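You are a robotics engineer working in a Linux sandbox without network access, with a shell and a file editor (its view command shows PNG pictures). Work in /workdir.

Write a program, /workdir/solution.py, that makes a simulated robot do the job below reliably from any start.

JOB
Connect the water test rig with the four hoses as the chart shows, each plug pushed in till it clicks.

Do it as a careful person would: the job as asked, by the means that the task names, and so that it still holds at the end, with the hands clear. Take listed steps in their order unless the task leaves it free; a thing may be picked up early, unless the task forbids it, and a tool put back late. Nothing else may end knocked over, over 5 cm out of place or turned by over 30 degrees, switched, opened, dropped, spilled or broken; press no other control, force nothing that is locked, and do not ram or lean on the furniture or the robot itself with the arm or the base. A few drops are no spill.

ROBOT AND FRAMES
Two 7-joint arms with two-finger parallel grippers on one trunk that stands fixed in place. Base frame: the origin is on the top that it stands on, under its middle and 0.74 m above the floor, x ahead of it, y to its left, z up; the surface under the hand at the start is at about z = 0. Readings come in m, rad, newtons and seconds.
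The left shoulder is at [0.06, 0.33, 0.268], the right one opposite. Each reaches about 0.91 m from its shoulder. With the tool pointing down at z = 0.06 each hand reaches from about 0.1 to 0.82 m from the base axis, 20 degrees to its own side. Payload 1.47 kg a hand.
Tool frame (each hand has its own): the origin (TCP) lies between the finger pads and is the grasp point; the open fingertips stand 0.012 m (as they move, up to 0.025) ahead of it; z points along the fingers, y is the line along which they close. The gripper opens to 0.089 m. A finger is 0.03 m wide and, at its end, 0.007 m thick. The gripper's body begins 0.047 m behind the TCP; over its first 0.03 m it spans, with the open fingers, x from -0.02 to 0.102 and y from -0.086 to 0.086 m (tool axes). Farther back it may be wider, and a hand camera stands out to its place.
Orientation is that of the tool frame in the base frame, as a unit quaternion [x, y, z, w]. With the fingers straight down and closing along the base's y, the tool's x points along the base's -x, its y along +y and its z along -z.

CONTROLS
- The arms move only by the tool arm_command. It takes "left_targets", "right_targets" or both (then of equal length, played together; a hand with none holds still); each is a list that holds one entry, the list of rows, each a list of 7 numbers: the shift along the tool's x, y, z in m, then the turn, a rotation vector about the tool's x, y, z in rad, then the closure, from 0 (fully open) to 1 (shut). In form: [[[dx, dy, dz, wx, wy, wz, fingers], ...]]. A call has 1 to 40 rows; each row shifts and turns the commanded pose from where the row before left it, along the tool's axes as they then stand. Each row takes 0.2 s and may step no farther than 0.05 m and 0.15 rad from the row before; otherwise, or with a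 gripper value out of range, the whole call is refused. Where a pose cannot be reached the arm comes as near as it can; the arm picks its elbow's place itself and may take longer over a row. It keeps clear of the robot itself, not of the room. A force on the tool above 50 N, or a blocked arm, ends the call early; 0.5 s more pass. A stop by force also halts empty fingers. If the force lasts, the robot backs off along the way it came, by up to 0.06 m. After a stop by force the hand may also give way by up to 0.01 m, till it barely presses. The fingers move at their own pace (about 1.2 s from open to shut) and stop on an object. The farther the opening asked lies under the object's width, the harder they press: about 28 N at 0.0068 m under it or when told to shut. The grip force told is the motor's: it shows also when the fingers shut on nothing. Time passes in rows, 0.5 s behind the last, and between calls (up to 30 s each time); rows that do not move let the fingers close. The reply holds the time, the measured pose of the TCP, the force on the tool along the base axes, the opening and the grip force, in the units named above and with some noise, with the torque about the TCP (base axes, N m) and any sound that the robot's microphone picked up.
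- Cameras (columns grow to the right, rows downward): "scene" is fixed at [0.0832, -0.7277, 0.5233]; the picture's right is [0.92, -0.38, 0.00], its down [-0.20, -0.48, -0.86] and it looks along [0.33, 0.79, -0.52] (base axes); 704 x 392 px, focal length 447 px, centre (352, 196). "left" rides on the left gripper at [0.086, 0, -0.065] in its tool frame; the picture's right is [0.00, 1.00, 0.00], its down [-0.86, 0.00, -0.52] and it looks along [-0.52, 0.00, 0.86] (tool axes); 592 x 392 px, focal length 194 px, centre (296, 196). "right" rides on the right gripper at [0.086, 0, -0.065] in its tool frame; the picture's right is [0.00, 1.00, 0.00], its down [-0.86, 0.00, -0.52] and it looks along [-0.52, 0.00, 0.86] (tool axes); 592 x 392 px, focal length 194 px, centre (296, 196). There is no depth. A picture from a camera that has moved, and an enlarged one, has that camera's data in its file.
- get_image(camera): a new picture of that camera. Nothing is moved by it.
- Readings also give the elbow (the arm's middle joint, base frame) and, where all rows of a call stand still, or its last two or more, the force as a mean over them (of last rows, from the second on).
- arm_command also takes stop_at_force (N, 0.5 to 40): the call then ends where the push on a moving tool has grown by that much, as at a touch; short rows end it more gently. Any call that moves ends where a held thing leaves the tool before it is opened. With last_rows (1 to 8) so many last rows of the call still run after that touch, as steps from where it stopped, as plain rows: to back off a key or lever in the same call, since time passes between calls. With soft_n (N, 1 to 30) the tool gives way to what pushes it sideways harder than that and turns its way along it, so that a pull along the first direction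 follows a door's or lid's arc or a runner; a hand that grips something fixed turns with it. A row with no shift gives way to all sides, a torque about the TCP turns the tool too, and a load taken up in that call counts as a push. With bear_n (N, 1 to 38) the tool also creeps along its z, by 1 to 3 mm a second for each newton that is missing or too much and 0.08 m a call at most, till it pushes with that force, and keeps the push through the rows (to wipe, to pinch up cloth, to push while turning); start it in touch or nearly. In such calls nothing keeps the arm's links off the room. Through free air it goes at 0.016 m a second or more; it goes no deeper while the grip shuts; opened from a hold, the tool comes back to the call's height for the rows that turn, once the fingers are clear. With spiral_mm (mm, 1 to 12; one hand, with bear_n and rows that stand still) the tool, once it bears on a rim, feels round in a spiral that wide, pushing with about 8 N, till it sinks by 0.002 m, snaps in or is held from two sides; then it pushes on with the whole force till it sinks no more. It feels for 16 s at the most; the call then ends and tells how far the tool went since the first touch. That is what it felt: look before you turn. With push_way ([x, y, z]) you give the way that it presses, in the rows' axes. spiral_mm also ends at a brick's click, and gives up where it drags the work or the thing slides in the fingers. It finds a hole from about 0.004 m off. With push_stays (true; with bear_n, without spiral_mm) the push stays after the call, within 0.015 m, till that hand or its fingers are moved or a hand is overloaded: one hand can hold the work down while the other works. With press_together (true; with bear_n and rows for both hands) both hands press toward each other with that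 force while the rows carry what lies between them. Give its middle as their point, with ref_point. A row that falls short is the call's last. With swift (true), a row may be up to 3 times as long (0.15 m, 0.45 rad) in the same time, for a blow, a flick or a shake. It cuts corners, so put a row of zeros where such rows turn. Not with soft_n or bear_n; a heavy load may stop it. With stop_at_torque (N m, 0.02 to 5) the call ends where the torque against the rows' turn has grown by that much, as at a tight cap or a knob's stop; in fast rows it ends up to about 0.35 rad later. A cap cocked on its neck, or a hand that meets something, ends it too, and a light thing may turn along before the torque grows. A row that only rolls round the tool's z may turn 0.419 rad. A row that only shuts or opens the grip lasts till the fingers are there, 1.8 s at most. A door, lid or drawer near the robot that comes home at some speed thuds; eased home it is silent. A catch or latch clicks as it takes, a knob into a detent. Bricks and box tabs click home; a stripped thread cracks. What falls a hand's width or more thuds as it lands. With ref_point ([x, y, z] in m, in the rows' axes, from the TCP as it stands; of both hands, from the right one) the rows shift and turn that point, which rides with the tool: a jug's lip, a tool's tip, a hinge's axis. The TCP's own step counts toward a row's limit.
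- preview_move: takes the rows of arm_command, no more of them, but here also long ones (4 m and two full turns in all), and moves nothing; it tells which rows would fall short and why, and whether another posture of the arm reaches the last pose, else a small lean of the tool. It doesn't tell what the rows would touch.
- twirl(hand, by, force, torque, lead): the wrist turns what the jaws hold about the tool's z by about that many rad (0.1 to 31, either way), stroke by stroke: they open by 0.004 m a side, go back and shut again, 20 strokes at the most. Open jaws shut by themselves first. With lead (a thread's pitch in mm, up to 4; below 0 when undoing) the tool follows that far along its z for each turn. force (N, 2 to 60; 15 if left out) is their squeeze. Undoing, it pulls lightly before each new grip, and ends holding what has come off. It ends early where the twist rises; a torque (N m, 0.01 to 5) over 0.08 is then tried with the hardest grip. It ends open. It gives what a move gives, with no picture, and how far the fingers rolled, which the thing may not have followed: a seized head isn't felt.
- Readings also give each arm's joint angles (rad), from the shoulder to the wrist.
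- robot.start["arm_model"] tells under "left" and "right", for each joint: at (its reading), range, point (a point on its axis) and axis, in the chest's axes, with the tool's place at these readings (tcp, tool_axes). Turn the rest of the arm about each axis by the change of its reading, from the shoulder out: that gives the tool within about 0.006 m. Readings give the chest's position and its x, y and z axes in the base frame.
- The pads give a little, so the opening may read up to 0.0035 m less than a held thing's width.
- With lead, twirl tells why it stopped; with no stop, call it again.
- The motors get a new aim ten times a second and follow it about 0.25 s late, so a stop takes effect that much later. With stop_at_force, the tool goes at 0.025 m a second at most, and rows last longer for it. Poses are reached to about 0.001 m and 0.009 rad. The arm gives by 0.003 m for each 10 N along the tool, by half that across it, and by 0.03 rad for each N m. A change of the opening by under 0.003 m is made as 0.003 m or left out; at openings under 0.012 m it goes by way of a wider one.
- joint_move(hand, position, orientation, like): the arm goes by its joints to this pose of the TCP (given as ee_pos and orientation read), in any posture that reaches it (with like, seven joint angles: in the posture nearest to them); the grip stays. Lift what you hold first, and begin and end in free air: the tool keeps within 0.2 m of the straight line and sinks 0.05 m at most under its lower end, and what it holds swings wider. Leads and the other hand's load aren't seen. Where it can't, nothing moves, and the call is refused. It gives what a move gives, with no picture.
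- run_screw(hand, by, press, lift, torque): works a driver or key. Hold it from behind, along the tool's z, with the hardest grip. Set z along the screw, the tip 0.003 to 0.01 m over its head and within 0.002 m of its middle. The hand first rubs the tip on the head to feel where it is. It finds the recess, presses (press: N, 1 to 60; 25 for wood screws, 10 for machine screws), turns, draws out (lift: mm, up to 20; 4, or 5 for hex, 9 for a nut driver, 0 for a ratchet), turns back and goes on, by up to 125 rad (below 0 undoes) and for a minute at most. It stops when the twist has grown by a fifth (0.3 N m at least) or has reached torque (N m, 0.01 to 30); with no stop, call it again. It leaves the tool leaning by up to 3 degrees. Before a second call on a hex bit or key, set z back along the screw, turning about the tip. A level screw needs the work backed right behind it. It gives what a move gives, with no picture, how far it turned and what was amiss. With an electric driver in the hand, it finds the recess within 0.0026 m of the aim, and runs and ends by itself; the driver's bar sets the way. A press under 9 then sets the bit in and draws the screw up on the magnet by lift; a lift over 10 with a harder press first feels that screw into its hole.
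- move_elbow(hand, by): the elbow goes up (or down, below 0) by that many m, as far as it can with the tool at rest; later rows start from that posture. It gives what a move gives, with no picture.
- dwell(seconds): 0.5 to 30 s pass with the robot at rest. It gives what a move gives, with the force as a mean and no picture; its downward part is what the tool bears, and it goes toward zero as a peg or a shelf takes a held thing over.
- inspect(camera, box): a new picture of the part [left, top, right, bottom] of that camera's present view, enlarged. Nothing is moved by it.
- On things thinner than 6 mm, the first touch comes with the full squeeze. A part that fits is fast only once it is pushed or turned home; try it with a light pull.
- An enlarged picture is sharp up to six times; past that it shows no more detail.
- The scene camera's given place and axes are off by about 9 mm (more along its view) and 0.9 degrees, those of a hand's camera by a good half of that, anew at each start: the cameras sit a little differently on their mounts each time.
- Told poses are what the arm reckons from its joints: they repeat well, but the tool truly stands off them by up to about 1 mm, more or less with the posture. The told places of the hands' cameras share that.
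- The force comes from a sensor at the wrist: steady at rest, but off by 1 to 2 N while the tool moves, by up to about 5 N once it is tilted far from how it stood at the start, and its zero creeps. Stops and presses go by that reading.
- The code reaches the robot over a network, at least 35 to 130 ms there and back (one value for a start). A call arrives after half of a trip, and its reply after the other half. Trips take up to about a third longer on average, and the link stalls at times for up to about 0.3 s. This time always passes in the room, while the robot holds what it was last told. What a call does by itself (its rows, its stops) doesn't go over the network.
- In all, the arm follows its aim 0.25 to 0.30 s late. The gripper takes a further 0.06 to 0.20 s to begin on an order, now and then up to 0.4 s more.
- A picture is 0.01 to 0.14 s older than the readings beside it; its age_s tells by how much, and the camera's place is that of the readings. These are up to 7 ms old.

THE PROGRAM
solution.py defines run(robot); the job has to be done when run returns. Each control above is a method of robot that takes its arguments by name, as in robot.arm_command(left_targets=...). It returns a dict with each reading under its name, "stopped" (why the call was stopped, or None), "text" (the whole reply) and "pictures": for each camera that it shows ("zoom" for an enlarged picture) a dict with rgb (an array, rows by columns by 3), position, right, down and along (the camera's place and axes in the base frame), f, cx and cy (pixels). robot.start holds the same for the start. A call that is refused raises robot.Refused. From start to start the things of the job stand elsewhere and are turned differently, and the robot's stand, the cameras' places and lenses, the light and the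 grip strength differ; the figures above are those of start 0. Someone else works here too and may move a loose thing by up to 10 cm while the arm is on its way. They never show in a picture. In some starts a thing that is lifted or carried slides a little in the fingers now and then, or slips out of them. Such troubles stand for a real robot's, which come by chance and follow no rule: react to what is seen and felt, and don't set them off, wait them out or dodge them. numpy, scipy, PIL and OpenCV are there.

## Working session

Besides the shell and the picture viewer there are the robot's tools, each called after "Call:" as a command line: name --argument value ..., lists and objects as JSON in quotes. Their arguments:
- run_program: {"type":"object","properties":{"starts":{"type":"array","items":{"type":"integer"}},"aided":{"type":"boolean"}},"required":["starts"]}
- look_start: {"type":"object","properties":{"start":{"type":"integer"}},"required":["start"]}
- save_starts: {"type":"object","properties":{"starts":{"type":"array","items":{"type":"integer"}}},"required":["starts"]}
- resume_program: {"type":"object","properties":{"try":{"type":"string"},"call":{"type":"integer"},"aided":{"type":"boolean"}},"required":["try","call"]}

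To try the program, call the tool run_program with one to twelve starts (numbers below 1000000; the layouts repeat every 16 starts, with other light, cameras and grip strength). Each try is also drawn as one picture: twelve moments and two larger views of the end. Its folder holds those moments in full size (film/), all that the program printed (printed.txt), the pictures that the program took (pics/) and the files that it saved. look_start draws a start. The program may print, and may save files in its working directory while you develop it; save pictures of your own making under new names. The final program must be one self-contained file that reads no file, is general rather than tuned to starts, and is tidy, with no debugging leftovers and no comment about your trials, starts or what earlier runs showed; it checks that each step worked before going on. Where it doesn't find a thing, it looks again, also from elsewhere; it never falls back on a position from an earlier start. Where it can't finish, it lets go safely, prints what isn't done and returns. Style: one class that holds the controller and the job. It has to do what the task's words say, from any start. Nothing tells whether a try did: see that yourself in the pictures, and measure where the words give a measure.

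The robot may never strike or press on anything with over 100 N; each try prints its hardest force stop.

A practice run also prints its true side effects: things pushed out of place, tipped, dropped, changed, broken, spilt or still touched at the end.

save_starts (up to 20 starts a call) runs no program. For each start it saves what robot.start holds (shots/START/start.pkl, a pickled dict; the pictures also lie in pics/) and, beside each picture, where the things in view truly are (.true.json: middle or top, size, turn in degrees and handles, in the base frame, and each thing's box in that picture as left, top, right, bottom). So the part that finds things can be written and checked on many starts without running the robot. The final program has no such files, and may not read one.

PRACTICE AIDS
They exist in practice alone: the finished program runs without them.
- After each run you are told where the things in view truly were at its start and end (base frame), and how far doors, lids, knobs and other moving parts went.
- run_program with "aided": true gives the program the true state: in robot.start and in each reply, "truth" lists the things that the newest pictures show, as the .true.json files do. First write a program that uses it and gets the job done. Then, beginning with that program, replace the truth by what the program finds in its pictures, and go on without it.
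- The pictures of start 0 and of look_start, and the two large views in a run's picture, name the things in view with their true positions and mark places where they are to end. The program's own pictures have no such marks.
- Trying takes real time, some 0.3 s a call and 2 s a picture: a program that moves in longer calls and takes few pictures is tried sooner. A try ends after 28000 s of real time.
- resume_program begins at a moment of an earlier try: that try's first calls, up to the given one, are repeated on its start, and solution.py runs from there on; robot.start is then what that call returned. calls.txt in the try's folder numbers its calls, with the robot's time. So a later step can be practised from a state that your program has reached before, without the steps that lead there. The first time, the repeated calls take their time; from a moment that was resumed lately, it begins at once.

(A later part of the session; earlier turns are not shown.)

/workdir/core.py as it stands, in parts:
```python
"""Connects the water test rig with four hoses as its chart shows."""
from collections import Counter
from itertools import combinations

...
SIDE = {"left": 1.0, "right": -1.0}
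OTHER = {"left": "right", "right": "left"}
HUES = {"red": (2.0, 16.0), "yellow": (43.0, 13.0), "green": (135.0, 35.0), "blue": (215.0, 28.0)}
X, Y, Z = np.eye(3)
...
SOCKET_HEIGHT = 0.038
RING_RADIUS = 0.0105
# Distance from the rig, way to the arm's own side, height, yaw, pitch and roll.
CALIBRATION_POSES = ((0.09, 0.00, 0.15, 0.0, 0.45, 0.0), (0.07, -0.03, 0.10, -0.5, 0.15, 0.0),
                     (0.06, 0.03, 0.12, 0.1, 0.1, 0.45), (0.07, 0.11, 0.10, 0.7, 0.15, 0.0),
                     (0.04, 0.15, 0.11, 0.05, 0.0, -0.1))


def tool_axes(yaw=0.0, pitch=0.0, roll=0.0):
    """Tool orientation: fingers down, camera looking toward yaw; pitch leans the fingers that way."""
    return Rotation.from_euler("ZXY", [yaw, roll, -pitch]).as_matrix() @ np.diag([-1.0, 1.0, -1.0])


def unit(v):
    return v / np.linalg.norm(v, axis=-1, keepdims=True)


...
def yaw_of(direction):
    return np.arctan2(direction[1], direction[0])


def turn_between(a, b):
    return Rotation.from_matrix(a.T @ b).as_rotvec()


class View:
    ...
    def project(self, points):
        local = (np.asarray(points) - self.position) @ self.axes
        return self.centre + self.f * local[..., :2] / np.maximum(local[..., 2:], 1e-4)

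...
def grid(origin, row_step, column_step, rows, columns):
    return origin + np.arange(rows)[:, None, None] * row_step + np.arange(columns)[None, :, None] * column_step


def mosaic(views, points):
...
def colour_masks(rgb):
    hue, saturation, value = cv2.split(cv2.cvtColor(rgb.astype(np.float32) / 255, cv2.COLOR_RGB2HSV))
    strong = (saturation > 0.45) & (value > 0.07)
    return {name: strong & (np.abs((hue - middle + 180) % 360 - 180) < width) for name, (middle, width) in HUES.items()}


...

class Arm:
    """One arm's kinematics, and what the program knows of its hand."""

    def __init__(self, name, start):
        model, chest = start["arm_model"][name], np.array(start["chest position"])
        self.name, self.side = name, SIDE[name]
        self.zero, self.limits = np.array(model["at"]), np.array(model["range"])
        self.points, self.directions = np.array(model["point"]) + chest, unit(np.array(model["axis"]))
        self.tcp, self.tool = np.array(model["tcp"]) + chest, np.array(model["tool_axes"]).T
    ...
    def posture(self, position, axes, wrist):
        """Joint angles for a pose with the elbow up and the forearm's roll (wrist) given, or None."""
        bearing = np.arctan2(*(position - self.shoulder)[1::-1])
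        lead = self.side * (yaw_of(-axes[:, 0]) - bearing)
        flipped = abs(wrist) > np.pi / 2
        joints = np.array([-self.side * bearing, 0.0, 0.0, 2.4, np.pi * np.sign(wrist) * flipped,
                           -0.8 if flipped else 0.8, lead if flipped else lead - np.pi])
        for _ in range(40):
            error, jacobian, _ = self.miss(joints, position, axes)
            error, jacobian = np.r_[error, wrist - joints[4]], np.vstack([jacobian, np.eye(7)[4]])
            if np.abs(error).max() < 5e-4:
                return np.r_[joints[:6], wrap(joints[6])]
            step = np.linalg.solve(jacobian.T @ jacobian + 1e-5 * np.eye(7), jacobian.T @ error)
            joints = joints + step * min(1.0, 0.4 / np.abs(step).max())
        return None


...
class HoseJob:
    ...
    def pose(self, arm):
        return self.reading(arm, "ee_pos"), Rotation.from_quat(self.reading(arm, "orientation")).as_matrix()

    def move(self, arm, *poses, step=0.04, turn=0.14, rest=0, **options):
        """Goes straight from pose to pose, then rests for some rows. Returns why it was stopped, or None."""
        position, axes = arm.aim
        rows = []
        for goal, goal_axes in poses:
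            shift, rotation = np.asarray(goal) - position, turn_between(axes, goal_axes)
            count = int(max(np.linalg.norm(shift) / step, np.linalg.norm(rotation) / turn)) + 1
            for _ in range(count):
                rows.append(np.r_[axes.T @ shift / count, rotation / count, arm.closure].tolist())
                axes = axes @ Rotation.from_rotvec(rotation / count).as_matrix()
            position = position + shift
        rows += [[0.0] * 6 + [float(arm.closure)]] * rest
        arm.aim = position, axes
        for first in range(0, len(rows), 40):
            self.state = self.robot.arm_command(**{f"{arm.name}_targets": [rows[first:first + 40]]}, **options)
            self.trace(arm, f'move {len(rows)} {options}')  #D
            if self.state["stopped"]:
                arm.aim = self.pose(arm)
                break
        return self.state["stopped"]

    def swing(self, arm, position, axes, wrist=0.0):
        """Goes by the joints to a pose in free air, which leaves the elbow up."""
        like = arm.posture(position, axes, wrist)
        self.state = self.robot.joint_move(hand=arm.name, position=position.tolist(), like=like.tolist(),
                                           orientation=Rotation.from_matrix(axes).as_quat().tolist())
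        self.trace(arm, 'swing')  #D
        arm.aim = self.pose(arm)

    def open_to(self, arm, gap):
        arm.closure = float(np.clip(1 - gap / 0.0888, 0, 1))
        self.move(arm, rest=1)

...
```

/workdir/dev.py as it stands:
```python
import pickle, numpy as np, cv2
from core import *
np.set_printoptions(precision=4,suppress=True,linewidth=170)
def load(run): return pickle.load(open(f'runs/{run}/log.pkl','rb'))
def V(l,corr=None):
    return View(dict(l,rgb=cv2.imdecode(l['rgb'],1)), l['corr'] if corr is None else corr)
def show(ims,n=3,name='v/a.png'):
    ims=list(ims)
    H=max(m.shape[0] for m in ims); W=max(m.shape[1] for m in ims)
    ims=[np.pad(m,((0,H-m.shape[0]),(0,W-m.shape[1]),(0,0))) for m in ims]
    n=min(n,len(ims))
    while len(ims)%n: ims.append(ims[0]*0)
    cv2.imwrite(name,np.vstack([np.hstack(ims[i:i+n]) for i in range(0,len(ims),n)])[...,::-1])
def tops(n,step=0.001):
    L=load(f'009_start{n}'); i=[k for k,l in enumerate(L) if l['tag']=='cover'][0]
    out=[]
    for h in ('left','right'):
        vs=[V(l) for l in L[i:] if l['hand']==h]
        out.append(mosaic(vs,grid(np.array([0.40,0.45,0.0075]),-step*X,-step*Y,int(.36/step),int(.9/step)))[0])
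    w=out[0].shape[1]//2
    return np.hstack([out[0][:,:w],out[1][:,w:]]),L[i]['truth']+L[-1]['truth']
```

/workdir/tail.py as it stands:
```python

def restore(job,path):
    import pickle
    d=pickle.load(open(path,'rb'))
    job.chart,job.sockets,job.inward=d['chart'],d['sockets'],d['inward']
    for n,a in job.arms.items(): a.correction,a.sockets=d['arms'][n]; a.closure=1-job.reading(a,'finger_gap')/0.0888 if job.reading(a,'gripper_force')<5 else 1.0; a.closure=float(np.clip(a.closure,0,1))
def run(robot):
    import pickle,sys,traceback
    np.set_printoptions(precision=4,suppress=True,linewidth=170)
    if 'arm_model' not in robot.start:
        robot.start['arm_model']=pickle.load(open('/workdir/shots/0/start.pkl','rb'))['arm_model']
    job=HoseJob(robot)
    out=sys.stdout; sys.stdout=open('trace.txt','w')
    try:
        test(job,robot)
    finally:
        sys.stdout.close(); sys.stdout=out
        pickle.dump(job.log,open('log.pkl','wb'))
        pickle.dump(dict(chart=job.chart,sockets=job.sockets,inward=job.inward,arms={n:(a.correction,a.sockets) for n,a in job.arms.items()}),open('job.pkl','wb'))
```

```bash
cd /workdir && python3 - <<'E'
s=open('core.py').read()
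s=s.replace('''            if self.state["stopped"]:
                arm.aim = self.pose(arm)
                break
        return self.state["stopped"]
''','''            if self.state["stopped"] or "out of reach" in self.state["text"]:
                arm.aim = self.pose(arm)
                break
        return self.state["stopped"]
''')
s=s.replace('''        flipped = abs(wrist) > np.pi / 2
        joints = np.array([-self.side * bearing, 0.0, 0.0, 2.4, np.pi * np.sign(wrist) * flipped,
                           -0.8 if flipped else 0.8, lead if flipped else lead - np.pi])
''','''        if abs(wrist) < np.pi / 2:
            joints = np.array([-self.side * bearing, 0.0, 0.0, 2.4, 0.0, 0.8, lead - np.pi])
        else:
            joints = np.array([-self.side * bearing - 1.6, -0.8, 1.3, 2.7, wrist, -1.0, lead - 1.1])
''')
open('core.py','w').write(s)
E
cat > t1.py <<'E'
def test(job,robot):
    restore(job,'/workdir/runs/009_start10/job.pkl')
    L,R=job.arms['left'],job.arms['right']
    P=lambda *a: np.array(a)
    for A in (R,L):
        s=A.side
        job.open_to(A,0.021)
        job.swing(A,P(0.276,s*0.2,0.38),tool_axes(0,-0.54))
        for x,y,yaw in ((.18,.245,1.75),(.127,.2,1.75),(.158,.246,1.47),(.123,.228,1.7),(.132,.262,1.7)):
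          for w in (-2.2,-2.5):
            T=tool_axes(s*yaw); print('try',x,y,w)
            try: job.swing(A,P(x,s*y,0.085),T,w)
            except robot.Refused as e: print('REF',e); continue
            except AttributeError: print('noik'); continue
            print('  ',robot.preview_move(**{A.name+'_targets':[[[0,0,0.01,0,0,0,A.closure]]*6]})['text'][:150])
        try: job.swing(A,P(0.276,s*0.2,0.38),tool_axes(0,-0.54))
        except robot.Refused as e: print('REF',e); job.swing(A,P(0.22,s*0.1,0.13),tool_axes(s*0.6))
        job.swing(A,P(0.3,s*0.36,0.38),tool_axes(s*0.5,-0.54))
E
cat core.py t1.py tail.py > solution.py
```

```text
(no output)
```

Call:
resume_program --try "009_start10" --call 112

```text
start 10: the program ran to its end; ended at 82 s after 28 calls; force stops 0; side effects: none; picture: runs/012_start10/film.png
truly, at the start (base frame, m): blue hose middle [0.239, 0.027, 0.004]; blue hose plug middle [0.24, 0.251, 0.008], turned -178.0 degrees; blue hose plug middle [0.237, -0.198, 0.008], turned 4.0 degrees; green hose middle [0.128, 0.033, 0.004]; green hose plug middle [0.158, 0.255, 0.008], turned 174.0 degrees; green hose plug middle [0.098, -0.19, 0.008], turned 171.0 degrees; yellow hose middle [0.286, 0.004, 0.004]; yellow hose plug middle [0.283, 0.228, 0.008], turned -177.0 degrees; yellow hose plug middle [0.289, -0.221, 0.008], turned 5.0 degrees; red hose middle [0.205, 0.082, 0.004]; red hose plug middle [0.208, 0.306, 0.008], turned -30.0 degrees; red hose plug middle [0.203, -0.143, 0.008], turned 4.0 degrees; hose chart middle [0.547, 0.075, 0.133], turned -89.0 degrees; display module middle [0.257, -0.397, 0.015], turned -90.0 degrees; blue button middle [0.193, -0.37, 0.019], turned -90.0 degrees; panel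 key rack middle [0.221, -0.415, 0.004], turned -90.0 degrees
truly, at the end (base frame, m): blue hose middle [0.239, 0.027, 0.004]; blue hose plug middle [0.24, 0.251, 0.008], turned -178.0 degrees; blue hose plug middle [0.237, -0.198, 0.008], turned 4.0 degrees; green hose middle [0.128, 0.033, 0.004]; green hose plug middle [0.158, 0.255, 0.008], turned 174.0 degrees; green hose plug middle [0.098, -0.19, 0.008], turned 171.0 degrees; yellow hose middle [0.286, 0.004, 0.004]; yellow hose plug middle [0.283, 0.228, 0.008], turned -177.0 degrees; yellow hose plug middle [0.289, -0.221, 0.008], turned 5.0 degrees; red hose middle [0.205, 0.082, 0.004]; red hose plug middle [0.208, 0.306, 0.008], turned -30.0 degrees; red hose plug middle [0.203, -0.143, 0.008], turned 4.0 degrees; display module middle [0.257, -0.397, 0.015], turned -90.0 degrees; blue button middle [0.193, -0.37, 0.019], turned -90.0 degrees; red button middle [0.193, -0.415, 0.019], turned -90.0 degrees; buzzer middle [0.257, -0.46, 0.014], turned -90.0 degrees
```

```bash
cd /workdir && sed 's/F \[.*J / /' runs/012_start10/trace.txt | cut -c1-260
```

```text
    69.0 r move 1 {} [0.2997, -0.3102, 0.2599]  [-0.08 -0.42 -0.03  2.34  0.18  1.68 -2.76] Ey -0.3259 
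    71.4 r swing [0.2764, -0.2, 0.3802]  [ 1.4  -0.53 -0.78  1.94  0.01  2.   -2.36] Ey -0.4512 
try 0.18 0.245 -2.2
REF it found no way there; nothing moved
try 0.18 0.245 -2.5
REF it found no way there; nothing moved
try 0.127 0.2 -2.2
REF it found no way there; nothing moved
try 0.127 0.2 -2.5
REF it found no way there; nothing moved
try 0.158 0.246 -2.2
REF it found no way there; nothing moved
try 0.158 0.246 -2.5
REF it found no way there; nothing moved
try 0.123 0.228 -2.2
REF it found no way there; nothing moved
try 0.123 0.228 -2.5
REF it found no way there; nothing moved
try 0.132 0.262 -2.2
REF it found no way there; nothing moved
try 0.132 0.262 -2.5
REF it found no way there; nothing moved
    73.1 r swing [0.2762, -0.1999, 0.3801]  [ 1.4  -0.53 -0.77  1.95  0.01  2.   -2.37] Ey -0.451 
    74.7 r swing [0.2998, -0.3604, 0.3796]  [ 0.62 -0.47 -0.67  1.94  0.    2.04 -2.56] Ey -0.413 
    76.6 l move 1 {} [0.3001, 0.3097, 0.2597]  [-0.07 -0.42 -0.03  2.34  0.18  1.68 -2.76] Ey 0.327 
    79.0 l swing [0.2763, 0.2001, 0.3797]  [ 1.4  -0.53 -0.78  1.95  0.01  2.   -2.36] Ey 0.4502 
try 0.18 0.245 -2.2
REF it found no way there; nothing moved
try 0.18 0.245 -2.5
REF it found no way there; nothing moved
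try 0.127 0.2 -2.2
REF it found no way there; nothing moved
try 0.127 0.2 -2.5
REF it found no way there; nothing moved
try 0.158 0.246 -2.2
REF it found no way there; nothing moved
try 0.158 0.246 -2.5
REF it found no way there; nothing moved
try 0.123 0.228 -2.2
REF it found no way there; nothing moved
try 0.123 0.228 -2.5
REF it found no way there; nothing moved
try 0.132 0.262 -2.2
REF it found no way there; nothing moved
try 0.132 0.262 -2.5
REF it found no way there; nothing moved
    80.7 l swing [0.2761, 0.2001, 0.3797]  [ 1.4  -0.53 -0.78  1.95  0.01  2.   -2.36] Ey 0.4501 
    82.3 l swing [0.3002, 0.3603, 0.3803]  [ 0.62 -0.47 -0.67  1.94  0.    2.04 -2.56] Ey 0.412 
```

```bash
cd /workdir && cat > t1.py <<'E'
def test(job,robot):
    restore(job,'/workdir/runs/009_start10/job.pkl')
    L,R=job.arms['left'],job.arms['right']
    P=lambda *a: np.array(a)
    for A in (R,L):
        s=A.side
        job.open_to(A,0.021)
        st=P(0.19,s*0.12,0.12),tool_axes(s*0.6)
        job.swing(A,*st)
        for w in (-2.1,-2.35,-2.6):
          try: job.swing(A,*st,w)
          except robot.Refused as e: print('REF',e); continue
          for x,y,yaw in ((.18,.245,1.75),(.127,.2,1.75),(.158,.246,1.47),(.123,.228,1.7),(.208,.3,1.57),(.208,.38,1.57)):
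            T=tool_axes(s*yaw); p,R0=A.aim
            rows=[[*(R0.T@(P(x,s*y,0.08)-p)),*turn_between(R0,T),A.closure],[0,0,0.054,0,0,0,A.closure]]
            print('  ',w,x,y,robot.preview_move(**{A.name+'_targets':[[[float(v) for v in r] for r in rows]]})['text'][:150])
        try: job.swing(A,*st)
        except robot.Refused as e: print('REF',e)
        job.swing(A,P(0.3,s*0.36,0.38),tool_axes(s*0.5,-0.54))
E
cat core.py t1.py tail.py > solution.py
```

```text
(no output)
```

Call:
resume_program --try "009_start10" --call 112

```text
start 10: the program ran to its end; ended at 102 s after 50 calls; force stops 0; side effects: none; picture: runs/013_start10/film.png
truly, at the start (base frame, m): blue hose middle [0.239, 0.027, 0.004]; blue hose plug middle [0.24, 0.251, 0.008], turned -178.0 degrees; blue hose plug middle [0.237, -0.198, 0.008], turned 4.0 degrees; green hose middle [0.128, 0.033, 0.004]; green hose plug middle [0.158, 0.255, 0.008], turned 174.0 degrees; green hose plug middle [0.098, -0.19, 0.008], turned 171.0 degrees; yellow hose middle [0.286, 0.004, 0.004]; yellow hose plug middle [0.283, 0.228, 0.008], turned -177.0 degrees; yellow hose plug middle [0.289, -0.221, 0.008], turned 5.0 degrees; red hose middle [0.205, 0.082, 0.004]; red hose plug middle [0.208, 0.306, 0.008], turned -30.0 degrees; red hose plug middle [0.203, -0.143, 0.008], turned 4.0 degrees; hose chart middle [0.547, 0.075, 0.133], turned -89.0 degrees; display module middle [0.257, -0.397, 0.015], turned -90.0 degrees; blue button middle [0.193, -0.37, 0.019], turned -90.0 degrees; panel key rack middle [0.221, -0.415, 0.004], turned -90.0 degrees
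truly, at the end (base frame, m): blue hose middle [0.239, 0.027, 0.004]; blue hose plug middle [0.24, 0.251, 0.008], turned -178.0 degrees; blue hose plug middle [0.237, -0.198, 0.008], turned 4.0 degrees; green hose middle [0.128, 0.033, 0.004]; green hose plug middle [0.158, 0.255, 0.008], turned 174.0 degrees; green hose plug middle [0.098, -0.19, 0.008], turned 171.0 degrees; yellow hose middle [0.286, 0.004, 0.004]; yellow hose plug middle [0.283, 0.228, 0.008], turned -177.0 degrees; yellow hose plug middle [0.289, -0.221, 0.008], turned 5.0 degrees; red hose middle [0.205, 0.082, 0.004]; red hose plug middle [0.208, 0.306, 0.008], turned -30.0 degrees; red hose plug middle [0.203, -0.143, 0.008], turned 4.0 degrees; display module middle [0.257, -0.397, 0.015], turned -90.0 degrees; blue button middle [0.193, -0.37, 0.019], turned -90.0 degrees; red button middle [0.193, -0.415, 0.019], turned -90.0 degrees; buzzer middle [0.257, -0.46, 0.014], turned -90.0 degrees
```

```bash
cd /workdir && sed 's/F \[.*J / /' runs/013_start10/trace.txt | cut -c1-200
```

```text
    69.0 r move 1 {} [0.2997, -0.3102, 0.2599]  [-0.08 -0.42 -0.03  2.34  0.18  1.68 -2.76] Ey -0.3259 
    71.2 r swing [0.1899, -0.1203, 0.1194]  [ 1.02 -0.66  0.    2.95  0.    0.86 -1.52] Ey -0.4492 
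    74.6 r swing [0.1896, -0.1198, 0.1201]  [-0.75 -1.01  1.25  2.6  -2.13 -1.24  0.39] Ey -0.1299 
   -2.1 0.18 0.245 every row is in reach
   -2.1 0.127 0.2 every row is in reach
   -2.1 0.158 0.246 right hand would fall short: row 1 (row 1: the arm would meet the robot's body; short by 0.008 m and 0.052 rad; another posture of the arm reaches the
   -2.1 0.123 0.228 right hand would fall short: row 1, 2 (row 1: the arm would meet the robot's body; short by 0.032 m and 0.262 rad; no clear posture reaches the last p
   -2.1 0.208 0.3 every row is in reach
   -2.1 0.208 0.38 every row is in reach
    76.3 r swing [0.1906, -0.1199, 0.1204]  [-0.64 -0.67  1.27  2.54 -2.35 -1.    0.65] Ey -0.1881 
   -2.35 0.18 0.245 every row is in reach
   -2.35 0.127 0.2 right hand would fall short: row 2 (row 2: the arm would meet the robot's body; short by 0.008 m and 0.0 rad; another posture of the arm reaches the l
   -2.35 0.158 0.246 right hand would fall short: row 1 (row 1: the arm would meet the robot's body; short by 0.012 m and 0.07 rad; another posture of the arm reaches the 
   -2.35 0.123 0.228 right hand would fall short: row 1, 2 (row 1: the arm would meet the robot's body; short by 0.031 m and 0.262 rad; no clear posture reaches the last p
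   -2.35 0.208 0.3 every row is in reach
   -2.35 0.208 0.38 every row is in reach
    77.9 r swing [0.1903, -0.1204, 0.1199]  [-0.52 -0.44  1.26  2.51 -2.57 -0.87  0.92] Ey -0.231 
   -2.6 0.18 0.245 every row is in reach
   -2.6 0.127 0.2 every row is in reach
   -2.6 0.158 0.246 right hand would fall short: row 1 (row 1: the arm would meet the robot's body; short by 0.007 m and 0.035 rad; another posture of the arm reaches the
   -2.6 0.123 0.228 right hand would fall short: row 1, 2 (row 1: the arm would meet the robot's body; short by 0.025 m and 0.209 rad; no clear posture reaches the last p
   -2.6 0.208 0.3 every row is in reach
   -2.6 0.208 0.38 every row is in reach
    82.2 r swing [0.1896, -0.1204, 0.1196]  [ 1.02 -0.67 -0.    2.95 -0.    0.86 -1.52] Ey -0.4491 
    84.4 r swing [0.3003, -0.3603, 0.3793]  [ 0.63 -0.47 -0.67  1.94 -0.    2.04 -2.56] Ey -0.4139 
    86.2 l move 1 {} [0.3001, 0.3097, 0.2597]  [-0.07 -0.42 -0.03  2.34  0.18  1.68 -2.76] Ey 0.327 
    88.4 l swing [0.1899, 0.1202, 0.1199]  [ 1.01 -0.66  0.    2.94  0.    0.86 -1.53] Ey 0.448 
    92.0 l swing [0.1899, 0.1202, 0.1199]  [-0.76 -1.    1.26  2.6  -2.13 -1.24  0.39] Ey 0.1297 
   -2.1 0.18 0.245 every row is in reach
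   -2.1 0.127 0.2 left hand would fall short: row 2 (row 2: the arm would meet the robot's body; short by 0.009 m and 0.0 rad; another posture of the arm reaches the la
   -2.1 0.158 0.246 left hand would fall short: row 1 (row 1: the arm would meet the robot's body; short by 0.007 m and 0.035 rad; another posture of the arm reaches the 
   -2.1 0.123 0.228 left hand would fall short: row 1, 2 (row 1: the arm would meet the robot's body; short by 0.032 m and 0.262 rad; no clear posture reaches the last po
   -2.1 0.208 0.3 every row is in reach
   -2.1 0.208 0.38 every row is in reach
    93.6 l swing [0.1897, 0.1197, 0.1204]  [-0.63 -0.68  1.27  2.54 -2.35 -1.    0.66] Ey 0.1888 
   -2.35 0.18 0.245 every row is in reach
   -2.35 0.127 0.2 every row is in reach
   -2.35 0.158 0.246 left hand would fall short: row 1 (row 1: the arm would meet the robot's body; short by 0.007 m and 0.035 rad; another posture of the arm reaches the 
   -2.35 0.123 0.228 left hand would fall short: row 1, 2 (row 1: the arm would meet the robot's body; short by 0.033 m and 0.279 rad; no clear posture reaches the last po
   -2.35 0.208 0.3 every row is in reach
   -2.35 0.208 0.38 every row is in reach
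    95.2 l swing [0.1904, 0.12, 0.1202]  [-0.52 -0.44  1.26  2.5  -2.58 -0.86  0.92] Ey 0.2321 
   -2.6 0.18 0.245 every row is in reach
   -2.6 0.127 0.2 every row is in reach
   -2.6 0.158 0.246 left hand would fall short: row 1 (row 1: the arm would meet the robot's body; short by 0.007 m and 0.035 rad; another posture of the arm reaches the 
   -2.6 0.123 0.228 left hand would fall short: row 1, 2 (row 1: the arm would meet the robot's body; short by 0.025 m and 0.209 rad; no clear posture reaches the last po
   -2.6 0.208 0.3 every row is in reach
   -2.6 0.208 0.38 every row is in reach
    99.4 l swing [0.1898, 0.1203, 0.12]  [ 1.02 -0.67 -0.    2.95 -0.    0.86 -1.52] Ey 0.4488 
    101.6 l swing [0.2995, 0.3604, 0.3801]  [ 0.62 -0.48 -0.67  1.95  0.    2.04 -2.56] Ey 0.414 
```

```bash
cd /workdir && python3 - <<'E'
s=open('core.py').read()
s=s.replace("from collections import Counter\n","from collections import Counter, namedtuple\n")
s=s.replace('"yellow": (43.0, 13.0)','"yellow": (46.0, 16.0)').replace("saturation > 0.45","saturation > 0.37")
s=s.replace('''RING_RADIUS = 0.0105
''','''RING_RADIUS = 0.0105
PLUG_RADIUS = 0.0075
HOSE_RADIUS = 0.003
TIP = 0.0226  # from a plug's middle to the tip of its pin
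SEAT = 0.0105  # from a seated plug's middle to the socket's mouth
''')
new='''Plug = namedtuple("Plug", "colour centre axis")
'''
s=s.replace("\n\n\ndef tool_axes","\n\n"+new+"\n\ndef tool_axes",1)
new='''def plug_outline():
    """A plug's edges as seen from behind and above: way along it, toward the eye and across, for each edge."""
    edges = []
    for first, last, thin, thick in ((-11, 8, 7.5, 7.5), (17.5, 22, 3, 3), (-21.5, -16, 4.1, 4.65)):
        edges += [np.c_[np.linspace(first, last, 9), np.zeros(9), side * np.linspace(thin, thick, 9)] for side in (-1, 1)]
    for along, radius, span in ((22.6, 3, 1.1), (11.3, 6.5, 0.9), (-14.6, 4.8, 1.3), (-22.5, 3, 1.2)):
        angles = np.linspace(-span, span, 9)
        edges.append(np.c_[np.full(9, along), radius * np.cos(angles), radius * np.sin(angles)])
    return np.array(edges) / 1000


def fit_plug(view, plug, shifts, turns):
    """Lays a plug's outline on a picture's edges. Shifts and turns are the likely errors of its centre and axis."""
    log = np.log(view.rgb.astype(np.float32) + 6)
    log -= 0.55 * log.mean(2, keepdims=True)
    outline, spread = plug_outline(), len(shifts)
    scale = view.f / np.linalg.norm(plug.centre - view.position)

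    def placed(errors):
        return plug.centre + errors[..., :spread] @ shifts, unit(plug.axis + errors[..., spread:] @ turns)

    def contrast(errors, image, reach):
        centres, axes = placed(errors)
        across = unit(np.cross(axes, view.position - centres))
        frames = np.stack([axes, np.cross(across, axes), across], 1)
        pixels = view.project(centres[:, None, None] + outline @ frames[:, None])
        normals = unit(np.gradient(pixels, axis=2))[..., ::-1] * [reach, -reach]
        inner, outer = (cv2.remap(image, (pixels + sign * normals).reshape(len(errors), -1, 2).astype(np.float32), None,
                                  cv2.INTER_LINEAR, borderMode=cv2.BORDER_REPLICATE) for sign in (-1, 1))
        steps = np.linalg.norm((inner - outer).reshape(*pixels.shape[:3], 3).mean(2), axis=-1)
        return np.sqrt(steps).mean(1) - 0.002 * (errors ** 2).sum(1)

    random = np.random.default_rng(0)
    errors = 1.3 * random.standard_normal((4000, spread + len(turns)))
    for reach in np.repeat([0.0009, 0.0006, 0.0004, 0.00025], 3) * scale:
        scores = contrast(errors, cv2.GaussianBlur(log, None, 0.7 * reach), reach)
        best = errors[np.argsort(-scores)[:30]]
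        pairs = best[random.integers(0, 30, (3, 500))]
        errors = np.vstack([best, pairs[0] + 0.5 * (pairs[1] - pairs[2]) + random.normal(0, 0.02, pairs[0].shape)])
    fit_plug.score = scores.max()  #D
    return Plug(plug.colour, *placed(best[:5].mean(0)))


def patch(along, across, step=0.0015):
    """Points that fill a rectangle and its mirror image, given in mm along a plug and across it."""
    along, across = (np.linspace(low, high, int((high - low) / 1000 / step) + 2) / 1000 for low, high in (along, across))
    return np.array([(a, side * b, 0.0) for a in along for b in across for side in (-1, 1)])


class TopView:
    """The table from above, 1 mm to the pixel, with the hoses' colours marked."""

    STEP = 0.001

    def __init__(self, views, corner, rows, columns):
        self.corner = np.array([*corner, PLUG_RADIUS])
        self.points = grid(self.corner, self.STEP * X, self.STEP * Y, rows, columns)
        self.rgb = np.zeros(self.points.shape, np.uint8)
        nearest = np.full((rows, columns), np.inf)
        for group in views:
            rgb, seen = mosaic(group, self.points)
            distance = np.where(seen, np.linalg.norm(self.points - group[0].position, axis=-1), np.inf)
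            self.rgb[distance < nearest] = rgb[distance < nearest]
            nearest = np.minimum(nearest, distance)
        self.masks = colour_masks(self.rgb)
        hue, saturation, _ = cv2.split(cv2.cvtColor(self.rgb.astype(np.float32), cv2.COLOR_RGB2HSV))
        self.brass = (np.abs(hue - 40) < 22) & (saturation > 0.3)

    def at(self, image, points):
        cells = np.clip(np.round((points - self.corner)[..., :2] / self.STEP), 0, np.array(image.shape) - 1).astype(int)
        return image[cells[..., 0], cells[..., 1]]

    def likeness(self, colour, centres, yaws):
        """How much it looks like a plug at these places: barrel, free flanks, steel ferrule, hose and brass pin."""
        own, turns = self.masks[colour], Rotation.from_euler("z", np.reshape(yaws, (-1, 1))).as_matrix()
        parts = ((own, True, (-11, 8), (0, 5.5), 4), (own, False, (-10, 8), (10.5, 12), 1),
                 (own, False, (-24, -19), (5.5, 7), 1), (own | self.brass, False, (16, 21), (5.5, 7), 1),
                 (own, False, (-20, -18), (0, 2), 1), (own, True, (-33, -26), (0, 1.5), 1),
                 (self.brass, True, (15, 21), (0, 1.5), 1), (own, False, (28, 36), (0, 1.5), 0.5))
        total = 0.0
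        for mask, wanted, along, across, weight in parts:
            points = np.reshape(centres, (-1, 1, 1, 3)) + patch(along, across, 0.003) @ turns.transpose(0, 2, 1)
            total = total + weight * (self.at(mask, points) == wanted).mean(-1)
        return total / sum(part[-1] for part in parts)

    def plugs(self, colour):
        """The plugs of a colour, the surest first."""
        solid = cv2.morphologyEx(self.masks[colour].astype(np.uint8), cv2.MORPH_CLOSE, np.ones((3, 3)))
        depth = cv2.GaussianBlur(cv2.distanceTransform(solid, cv2.DIST_L2, 5), None, 1.0)
        yaws, found = np.arange(-np.pi, np.pi, 0.06), []
        for cell in np.argwhere((depth == ndimage.maximum_filter(depth, 15)) & (depth > 4.5) & (depth < 12)):
            centres = grid(self.points[tuple(cell)] - 0.009 * (X + Y), 0.0015 * X, 0.0015 * Y, 13, 13).reshape(-1, 3)
            centres = centres[self.at(depth, centres) > 3]
            scores = self.likeness(colour, centres, yaws)
            places, turns = np.nonzero(scores > scores.max() - 0.01)
            axis = unit(np.array([np.cos(yaws[turns]).mean(), np.sin(yaws[turns]).mean(), 0.0]))
            found.append((scores.max(), Plug(colour, centres[places].mean(0), axis)))
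        plugs = []
        for score, plug in sorted(found, key=lambda entry: -entry[0]):
            if all(np.linalg.norm(plug.centre - other.centre) > 0.013 for other in plugs) and score > 0.7:  #D
                print('   plug', colour, '%.2f' % score, np.round(plug.centre[:2] * 1000), round(np.degrees(yaw_of(plug.axis))))  #D
            if score > 0.82 and all(np.linalg.norm(plug.centre - other.centre) > 0.013 for other in plugs):
                plugs.append(plug)
        return plugs


'''
s=s.replace("class Arm:",new+"class Arm:",1)
open('core.py','w').write(s)
E
cat >> dev.py <<'E'
def draw(view,plug,img=None,gain=True):
    img=(255*(view.rgb/255.)**(0.55 if gain else 1)).astype(np.uint8).copy() if img is None else img
    ac=unit(np.cross(plug.axis,view.position-plug.centre)); F=np.stack([plug.axis,np.cross(ac,plug.axis),ac])
    for p in view.project(plug.centre+plug_outline()@F).reshape(-1,2): cv2.circle(img,tuple(int(v) for v in np.round(p*16)),12,(255,0,255),-1,cv2.LINE_AA,4)
    return img
E
python3 - <<'E'
from dev import *
import time
for n in (4,7,12):
    L=load(f'009_start{n}'); i=[k for k,l in enumerate(L) if l['tag']=='cover'][0]
    t=time.time()
    T=TopView([[V(l) for l in L[i:] if l['hand']==h] for h in SIDE],(-0.06,-0.55),440,1100)
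    for c in HUES: T.plugs(c)
    print(n,time.time()-t)
L=load('008_start0'); ims=[]
for i in (1,3,5,7):
    v=V(L[i]); p,R=L[i]['pose']; t=time.time()
    if i==1:
        f=fit_plug(v,Plug('yellow',np.array([.325,.195,.0075]),Y),np.diag([.002,.002,.002]),np.array([X*.08,Z*.05])); print(f,fit_plug.score)
    else:
        u=-R[:,0]; g=Plug('yellow',p+0.008*u+0.0187*R[:,2],u)
        f=fit_plug(v,g,np.array([u*.003,R[:,2]*.002,R[:,1]*.0005]),np.array([R[:,2]*.06,R[:,1]*.01])); print((f.centre-p)@R*1000,np.degrees(f.axis@R),fit_plug.score,time.time()-t)
    ims.append(draw(v,f)[::-1,::-1][:,170:420])
show([cv2.resize(m,None,fx=1.5,fy=1.5) for m in ims],4)
E
```

```text
   plug red 1.00 [272. 204.] 87
   plug red 1.00 [ 181. -233.] -109
   plug red 0.76 [ 243. -421.] 168
   plug yellow 1.00 [ 278. -309.] -103
   plug yellow 1.00 [357. 134.] 83
   plug yellow 0.84 [ 365. -518.] -24
   plug yellow 0.84 [ 326. -462.] 73
   plug yellow 0.84 [ 363. -479.] -12
   plug yellow 0.83 [ 256. -520.] 59
   plug yellow 0.82 [ 322. -441.] 44
   plug yellow 0.82 [ 363. -417.] -1
   plug yellow 0.82 [ 363. -403.] 14
   plug yellow 0.78 [ 363. -461.] -16
   plug yellow 0.76 [63. 21.] -97
   plug yellow 0.72 [344. 508.] -115
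   plug yellow 0.72 [344. 508.] -115
   plug green 1.00 [215. 185.] 90
   plug green 0.99 [ 190. -262.] -97
   plug green 0.72 [ 385. -434.] -164
   plug blue 1.00 [297. 167.] 85
   plug blue 1.00 [ 324. -278.] -79
4 3.1350595951080322
   plug red 0.99 [358. 181.] 72
   plug red 0.98 [ 340. -259.] -83
   plug red 0.74 [ 243. -421.] -153
   plug yellow 1.00 [340. 290.] 84
   plug yellow 0.99 [ 302. -155.] -99
   plug yellow 0.86 [ 327. -458.] 90
   plug yellow 0.86 [ 252. -520.] 14
   plug yellow 0.84 [ 360. -478.] 52
   plug yellow 0.82 [ 384. -550.] 20
   plug yellow 0.80 [ 360. -459.] -115
   plug yellow 0.79 [ 358. -434.] -117
   plug yellow 0.78 [ 358. -422.] 87
   plug yellow 0.77 [344. 555.] 92
   plug yellow 0.76 [388. 551.] -17
   plug yellow 0.72 [334. 514.] -108
   plug yellow 0.71 [341. 525.] -40
   plug green 0.80 [ 223. -257.] -84
   plug green 0.80 [179. 181.] 92
   plug blue 0.97 [276. 244.] 92
   plug blue 0.95 [ 289. -204.] -87
7 1.9104869365692139
   plug red 1.00 [ 308. -298.] -84
   plug red 0.99 [250. 147.] 95
   plug red 0.81 [ 244. -474.] -101
   plug red 0.79 [ 387. -540.] 28
   plug yellow 1.00 [351. 233.] 83
   plug yellow 0.98 [ 307. -215.] -94
   plug yellow 0.86 [ 248. -444.] 175
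   plug yellow 0.84 [ 283. -460.] -34
   plug yellow 0.83 [ 285. -428.] 30
   plug yellow 0.79 [ 358. -520.] 118
   plug yellow 0.77 [ 258. -421.] -85
   plug yellow 0.77 [ 359. -490.] 50
   plug yellow 0.75 [ 282. -506.] 136
   plug yellow 0.75 [ 359. -485.] 76
   plug yellow 0.73 [ 308. -559.] -104
   plug yellow 0.72 [ 342. -527.] 105
   plug yellow 0.71 [ 347. -543.] 138
   plug green 0.96 [163. 108.] 101
   plug green 0.85 [ 259. -335.] -79
   plug blue 1.00 [285. 116.] 112
   plug blue 1.00 [ 347. -320.] -96
12 1.9390864372253418
Plug(colour='yellow', centre=array([0.3244, 0.1976, 0.0067]), axis=array([ 0.0665,  0.9974, -0.0291])) 0.6339758675047908
[-8.7837 -1.186  21.1846] [-57.2733  -0.0805  -1.6035] 0.5202930379169963 0.16065573692321777
[-11.5742  -0.733   22.2389] [-57.2857  -0.0737  -1.0719] 0.6680313170859886 0.18044066429138184
[-11.3197  -0.4391  21.0619] [-56.8908   0.4092  -6.788 ] 0.5916011465856326 0.20814967155456543
```

View /workdir/v/a.png

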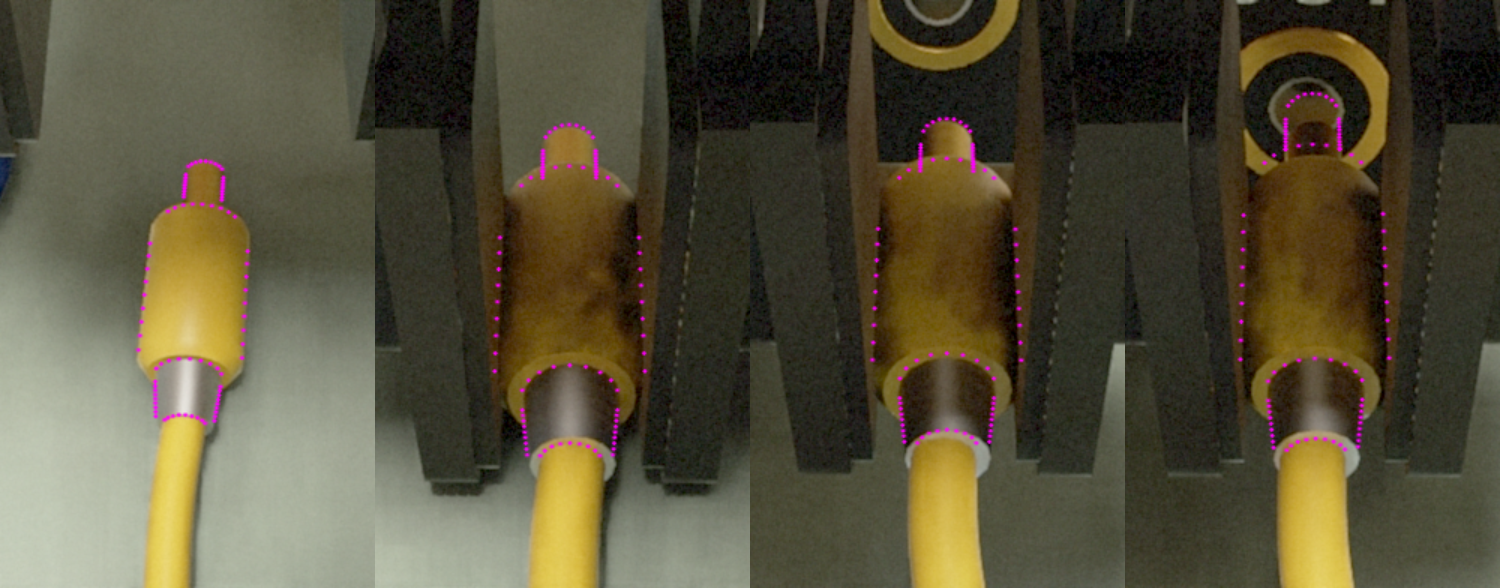

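```bash
cd /workdir && python3 - <<'E'
from dev import *
ims=[]
for n in (7,12,13):
    L=load(f'009_start{n}'); i=[k for k,l in enumerate(L) if l['tag']=='cover'][0]
    T=TopView([[V(l) for l in L[i:] if l['hand']==h] for h in SIDE],(0.1,-0.5),290,850)
    m=np.zeros_like(T.rgb)
    for c,k in zip(HUES,((255,0,0),(255,255,0),(0,255,0),(0,0,255))): m[T.masks[c]]=k
    ims+=[T.rgb[::-1,::-1],m[::-1,::-1]]
    hsv=cv2.cvtColor(T.rgb.astype(np.float32)/255,cv2.COLOR_RGB2HSV)
    print(n,np.percentile(hsv[:100,150:750,1],[5,50,90]),[ (c,np.round(np.percentile(hsv[:,150:][T.masks[c][:,150:]][:,:2],[10,50,90],axis=0).T.ravel(),2)) for c in ('green','yellow')])
show(ims,2)
E
```

```text
7 [0.0986 0.1173 0.142 ] [('green', array([120.  , 128.46, 130.59,   0.43,   0.55,   0.63])), ('yellow', array([32.35, 43.64, 48.49,  0.43,  0.62,  0.75]))]
12 [0.1006 0.1195 0.1461] [('green', array([118.93, 127.23, 130.84,   0.42,   0.54,   0.65])), ('yellow', array([34.29, 43.21, 47.62,  0.44,  0.64,  0.77]))]
13 [0.0856 0.1154 0.1429] [('green', array([123.75, 130.43, 132.67,   0.44,   0.58,   0.66])), ('yellow', array([34.29, 43.76, 48.57,  0.43,  0.66,  0.77]))]
```

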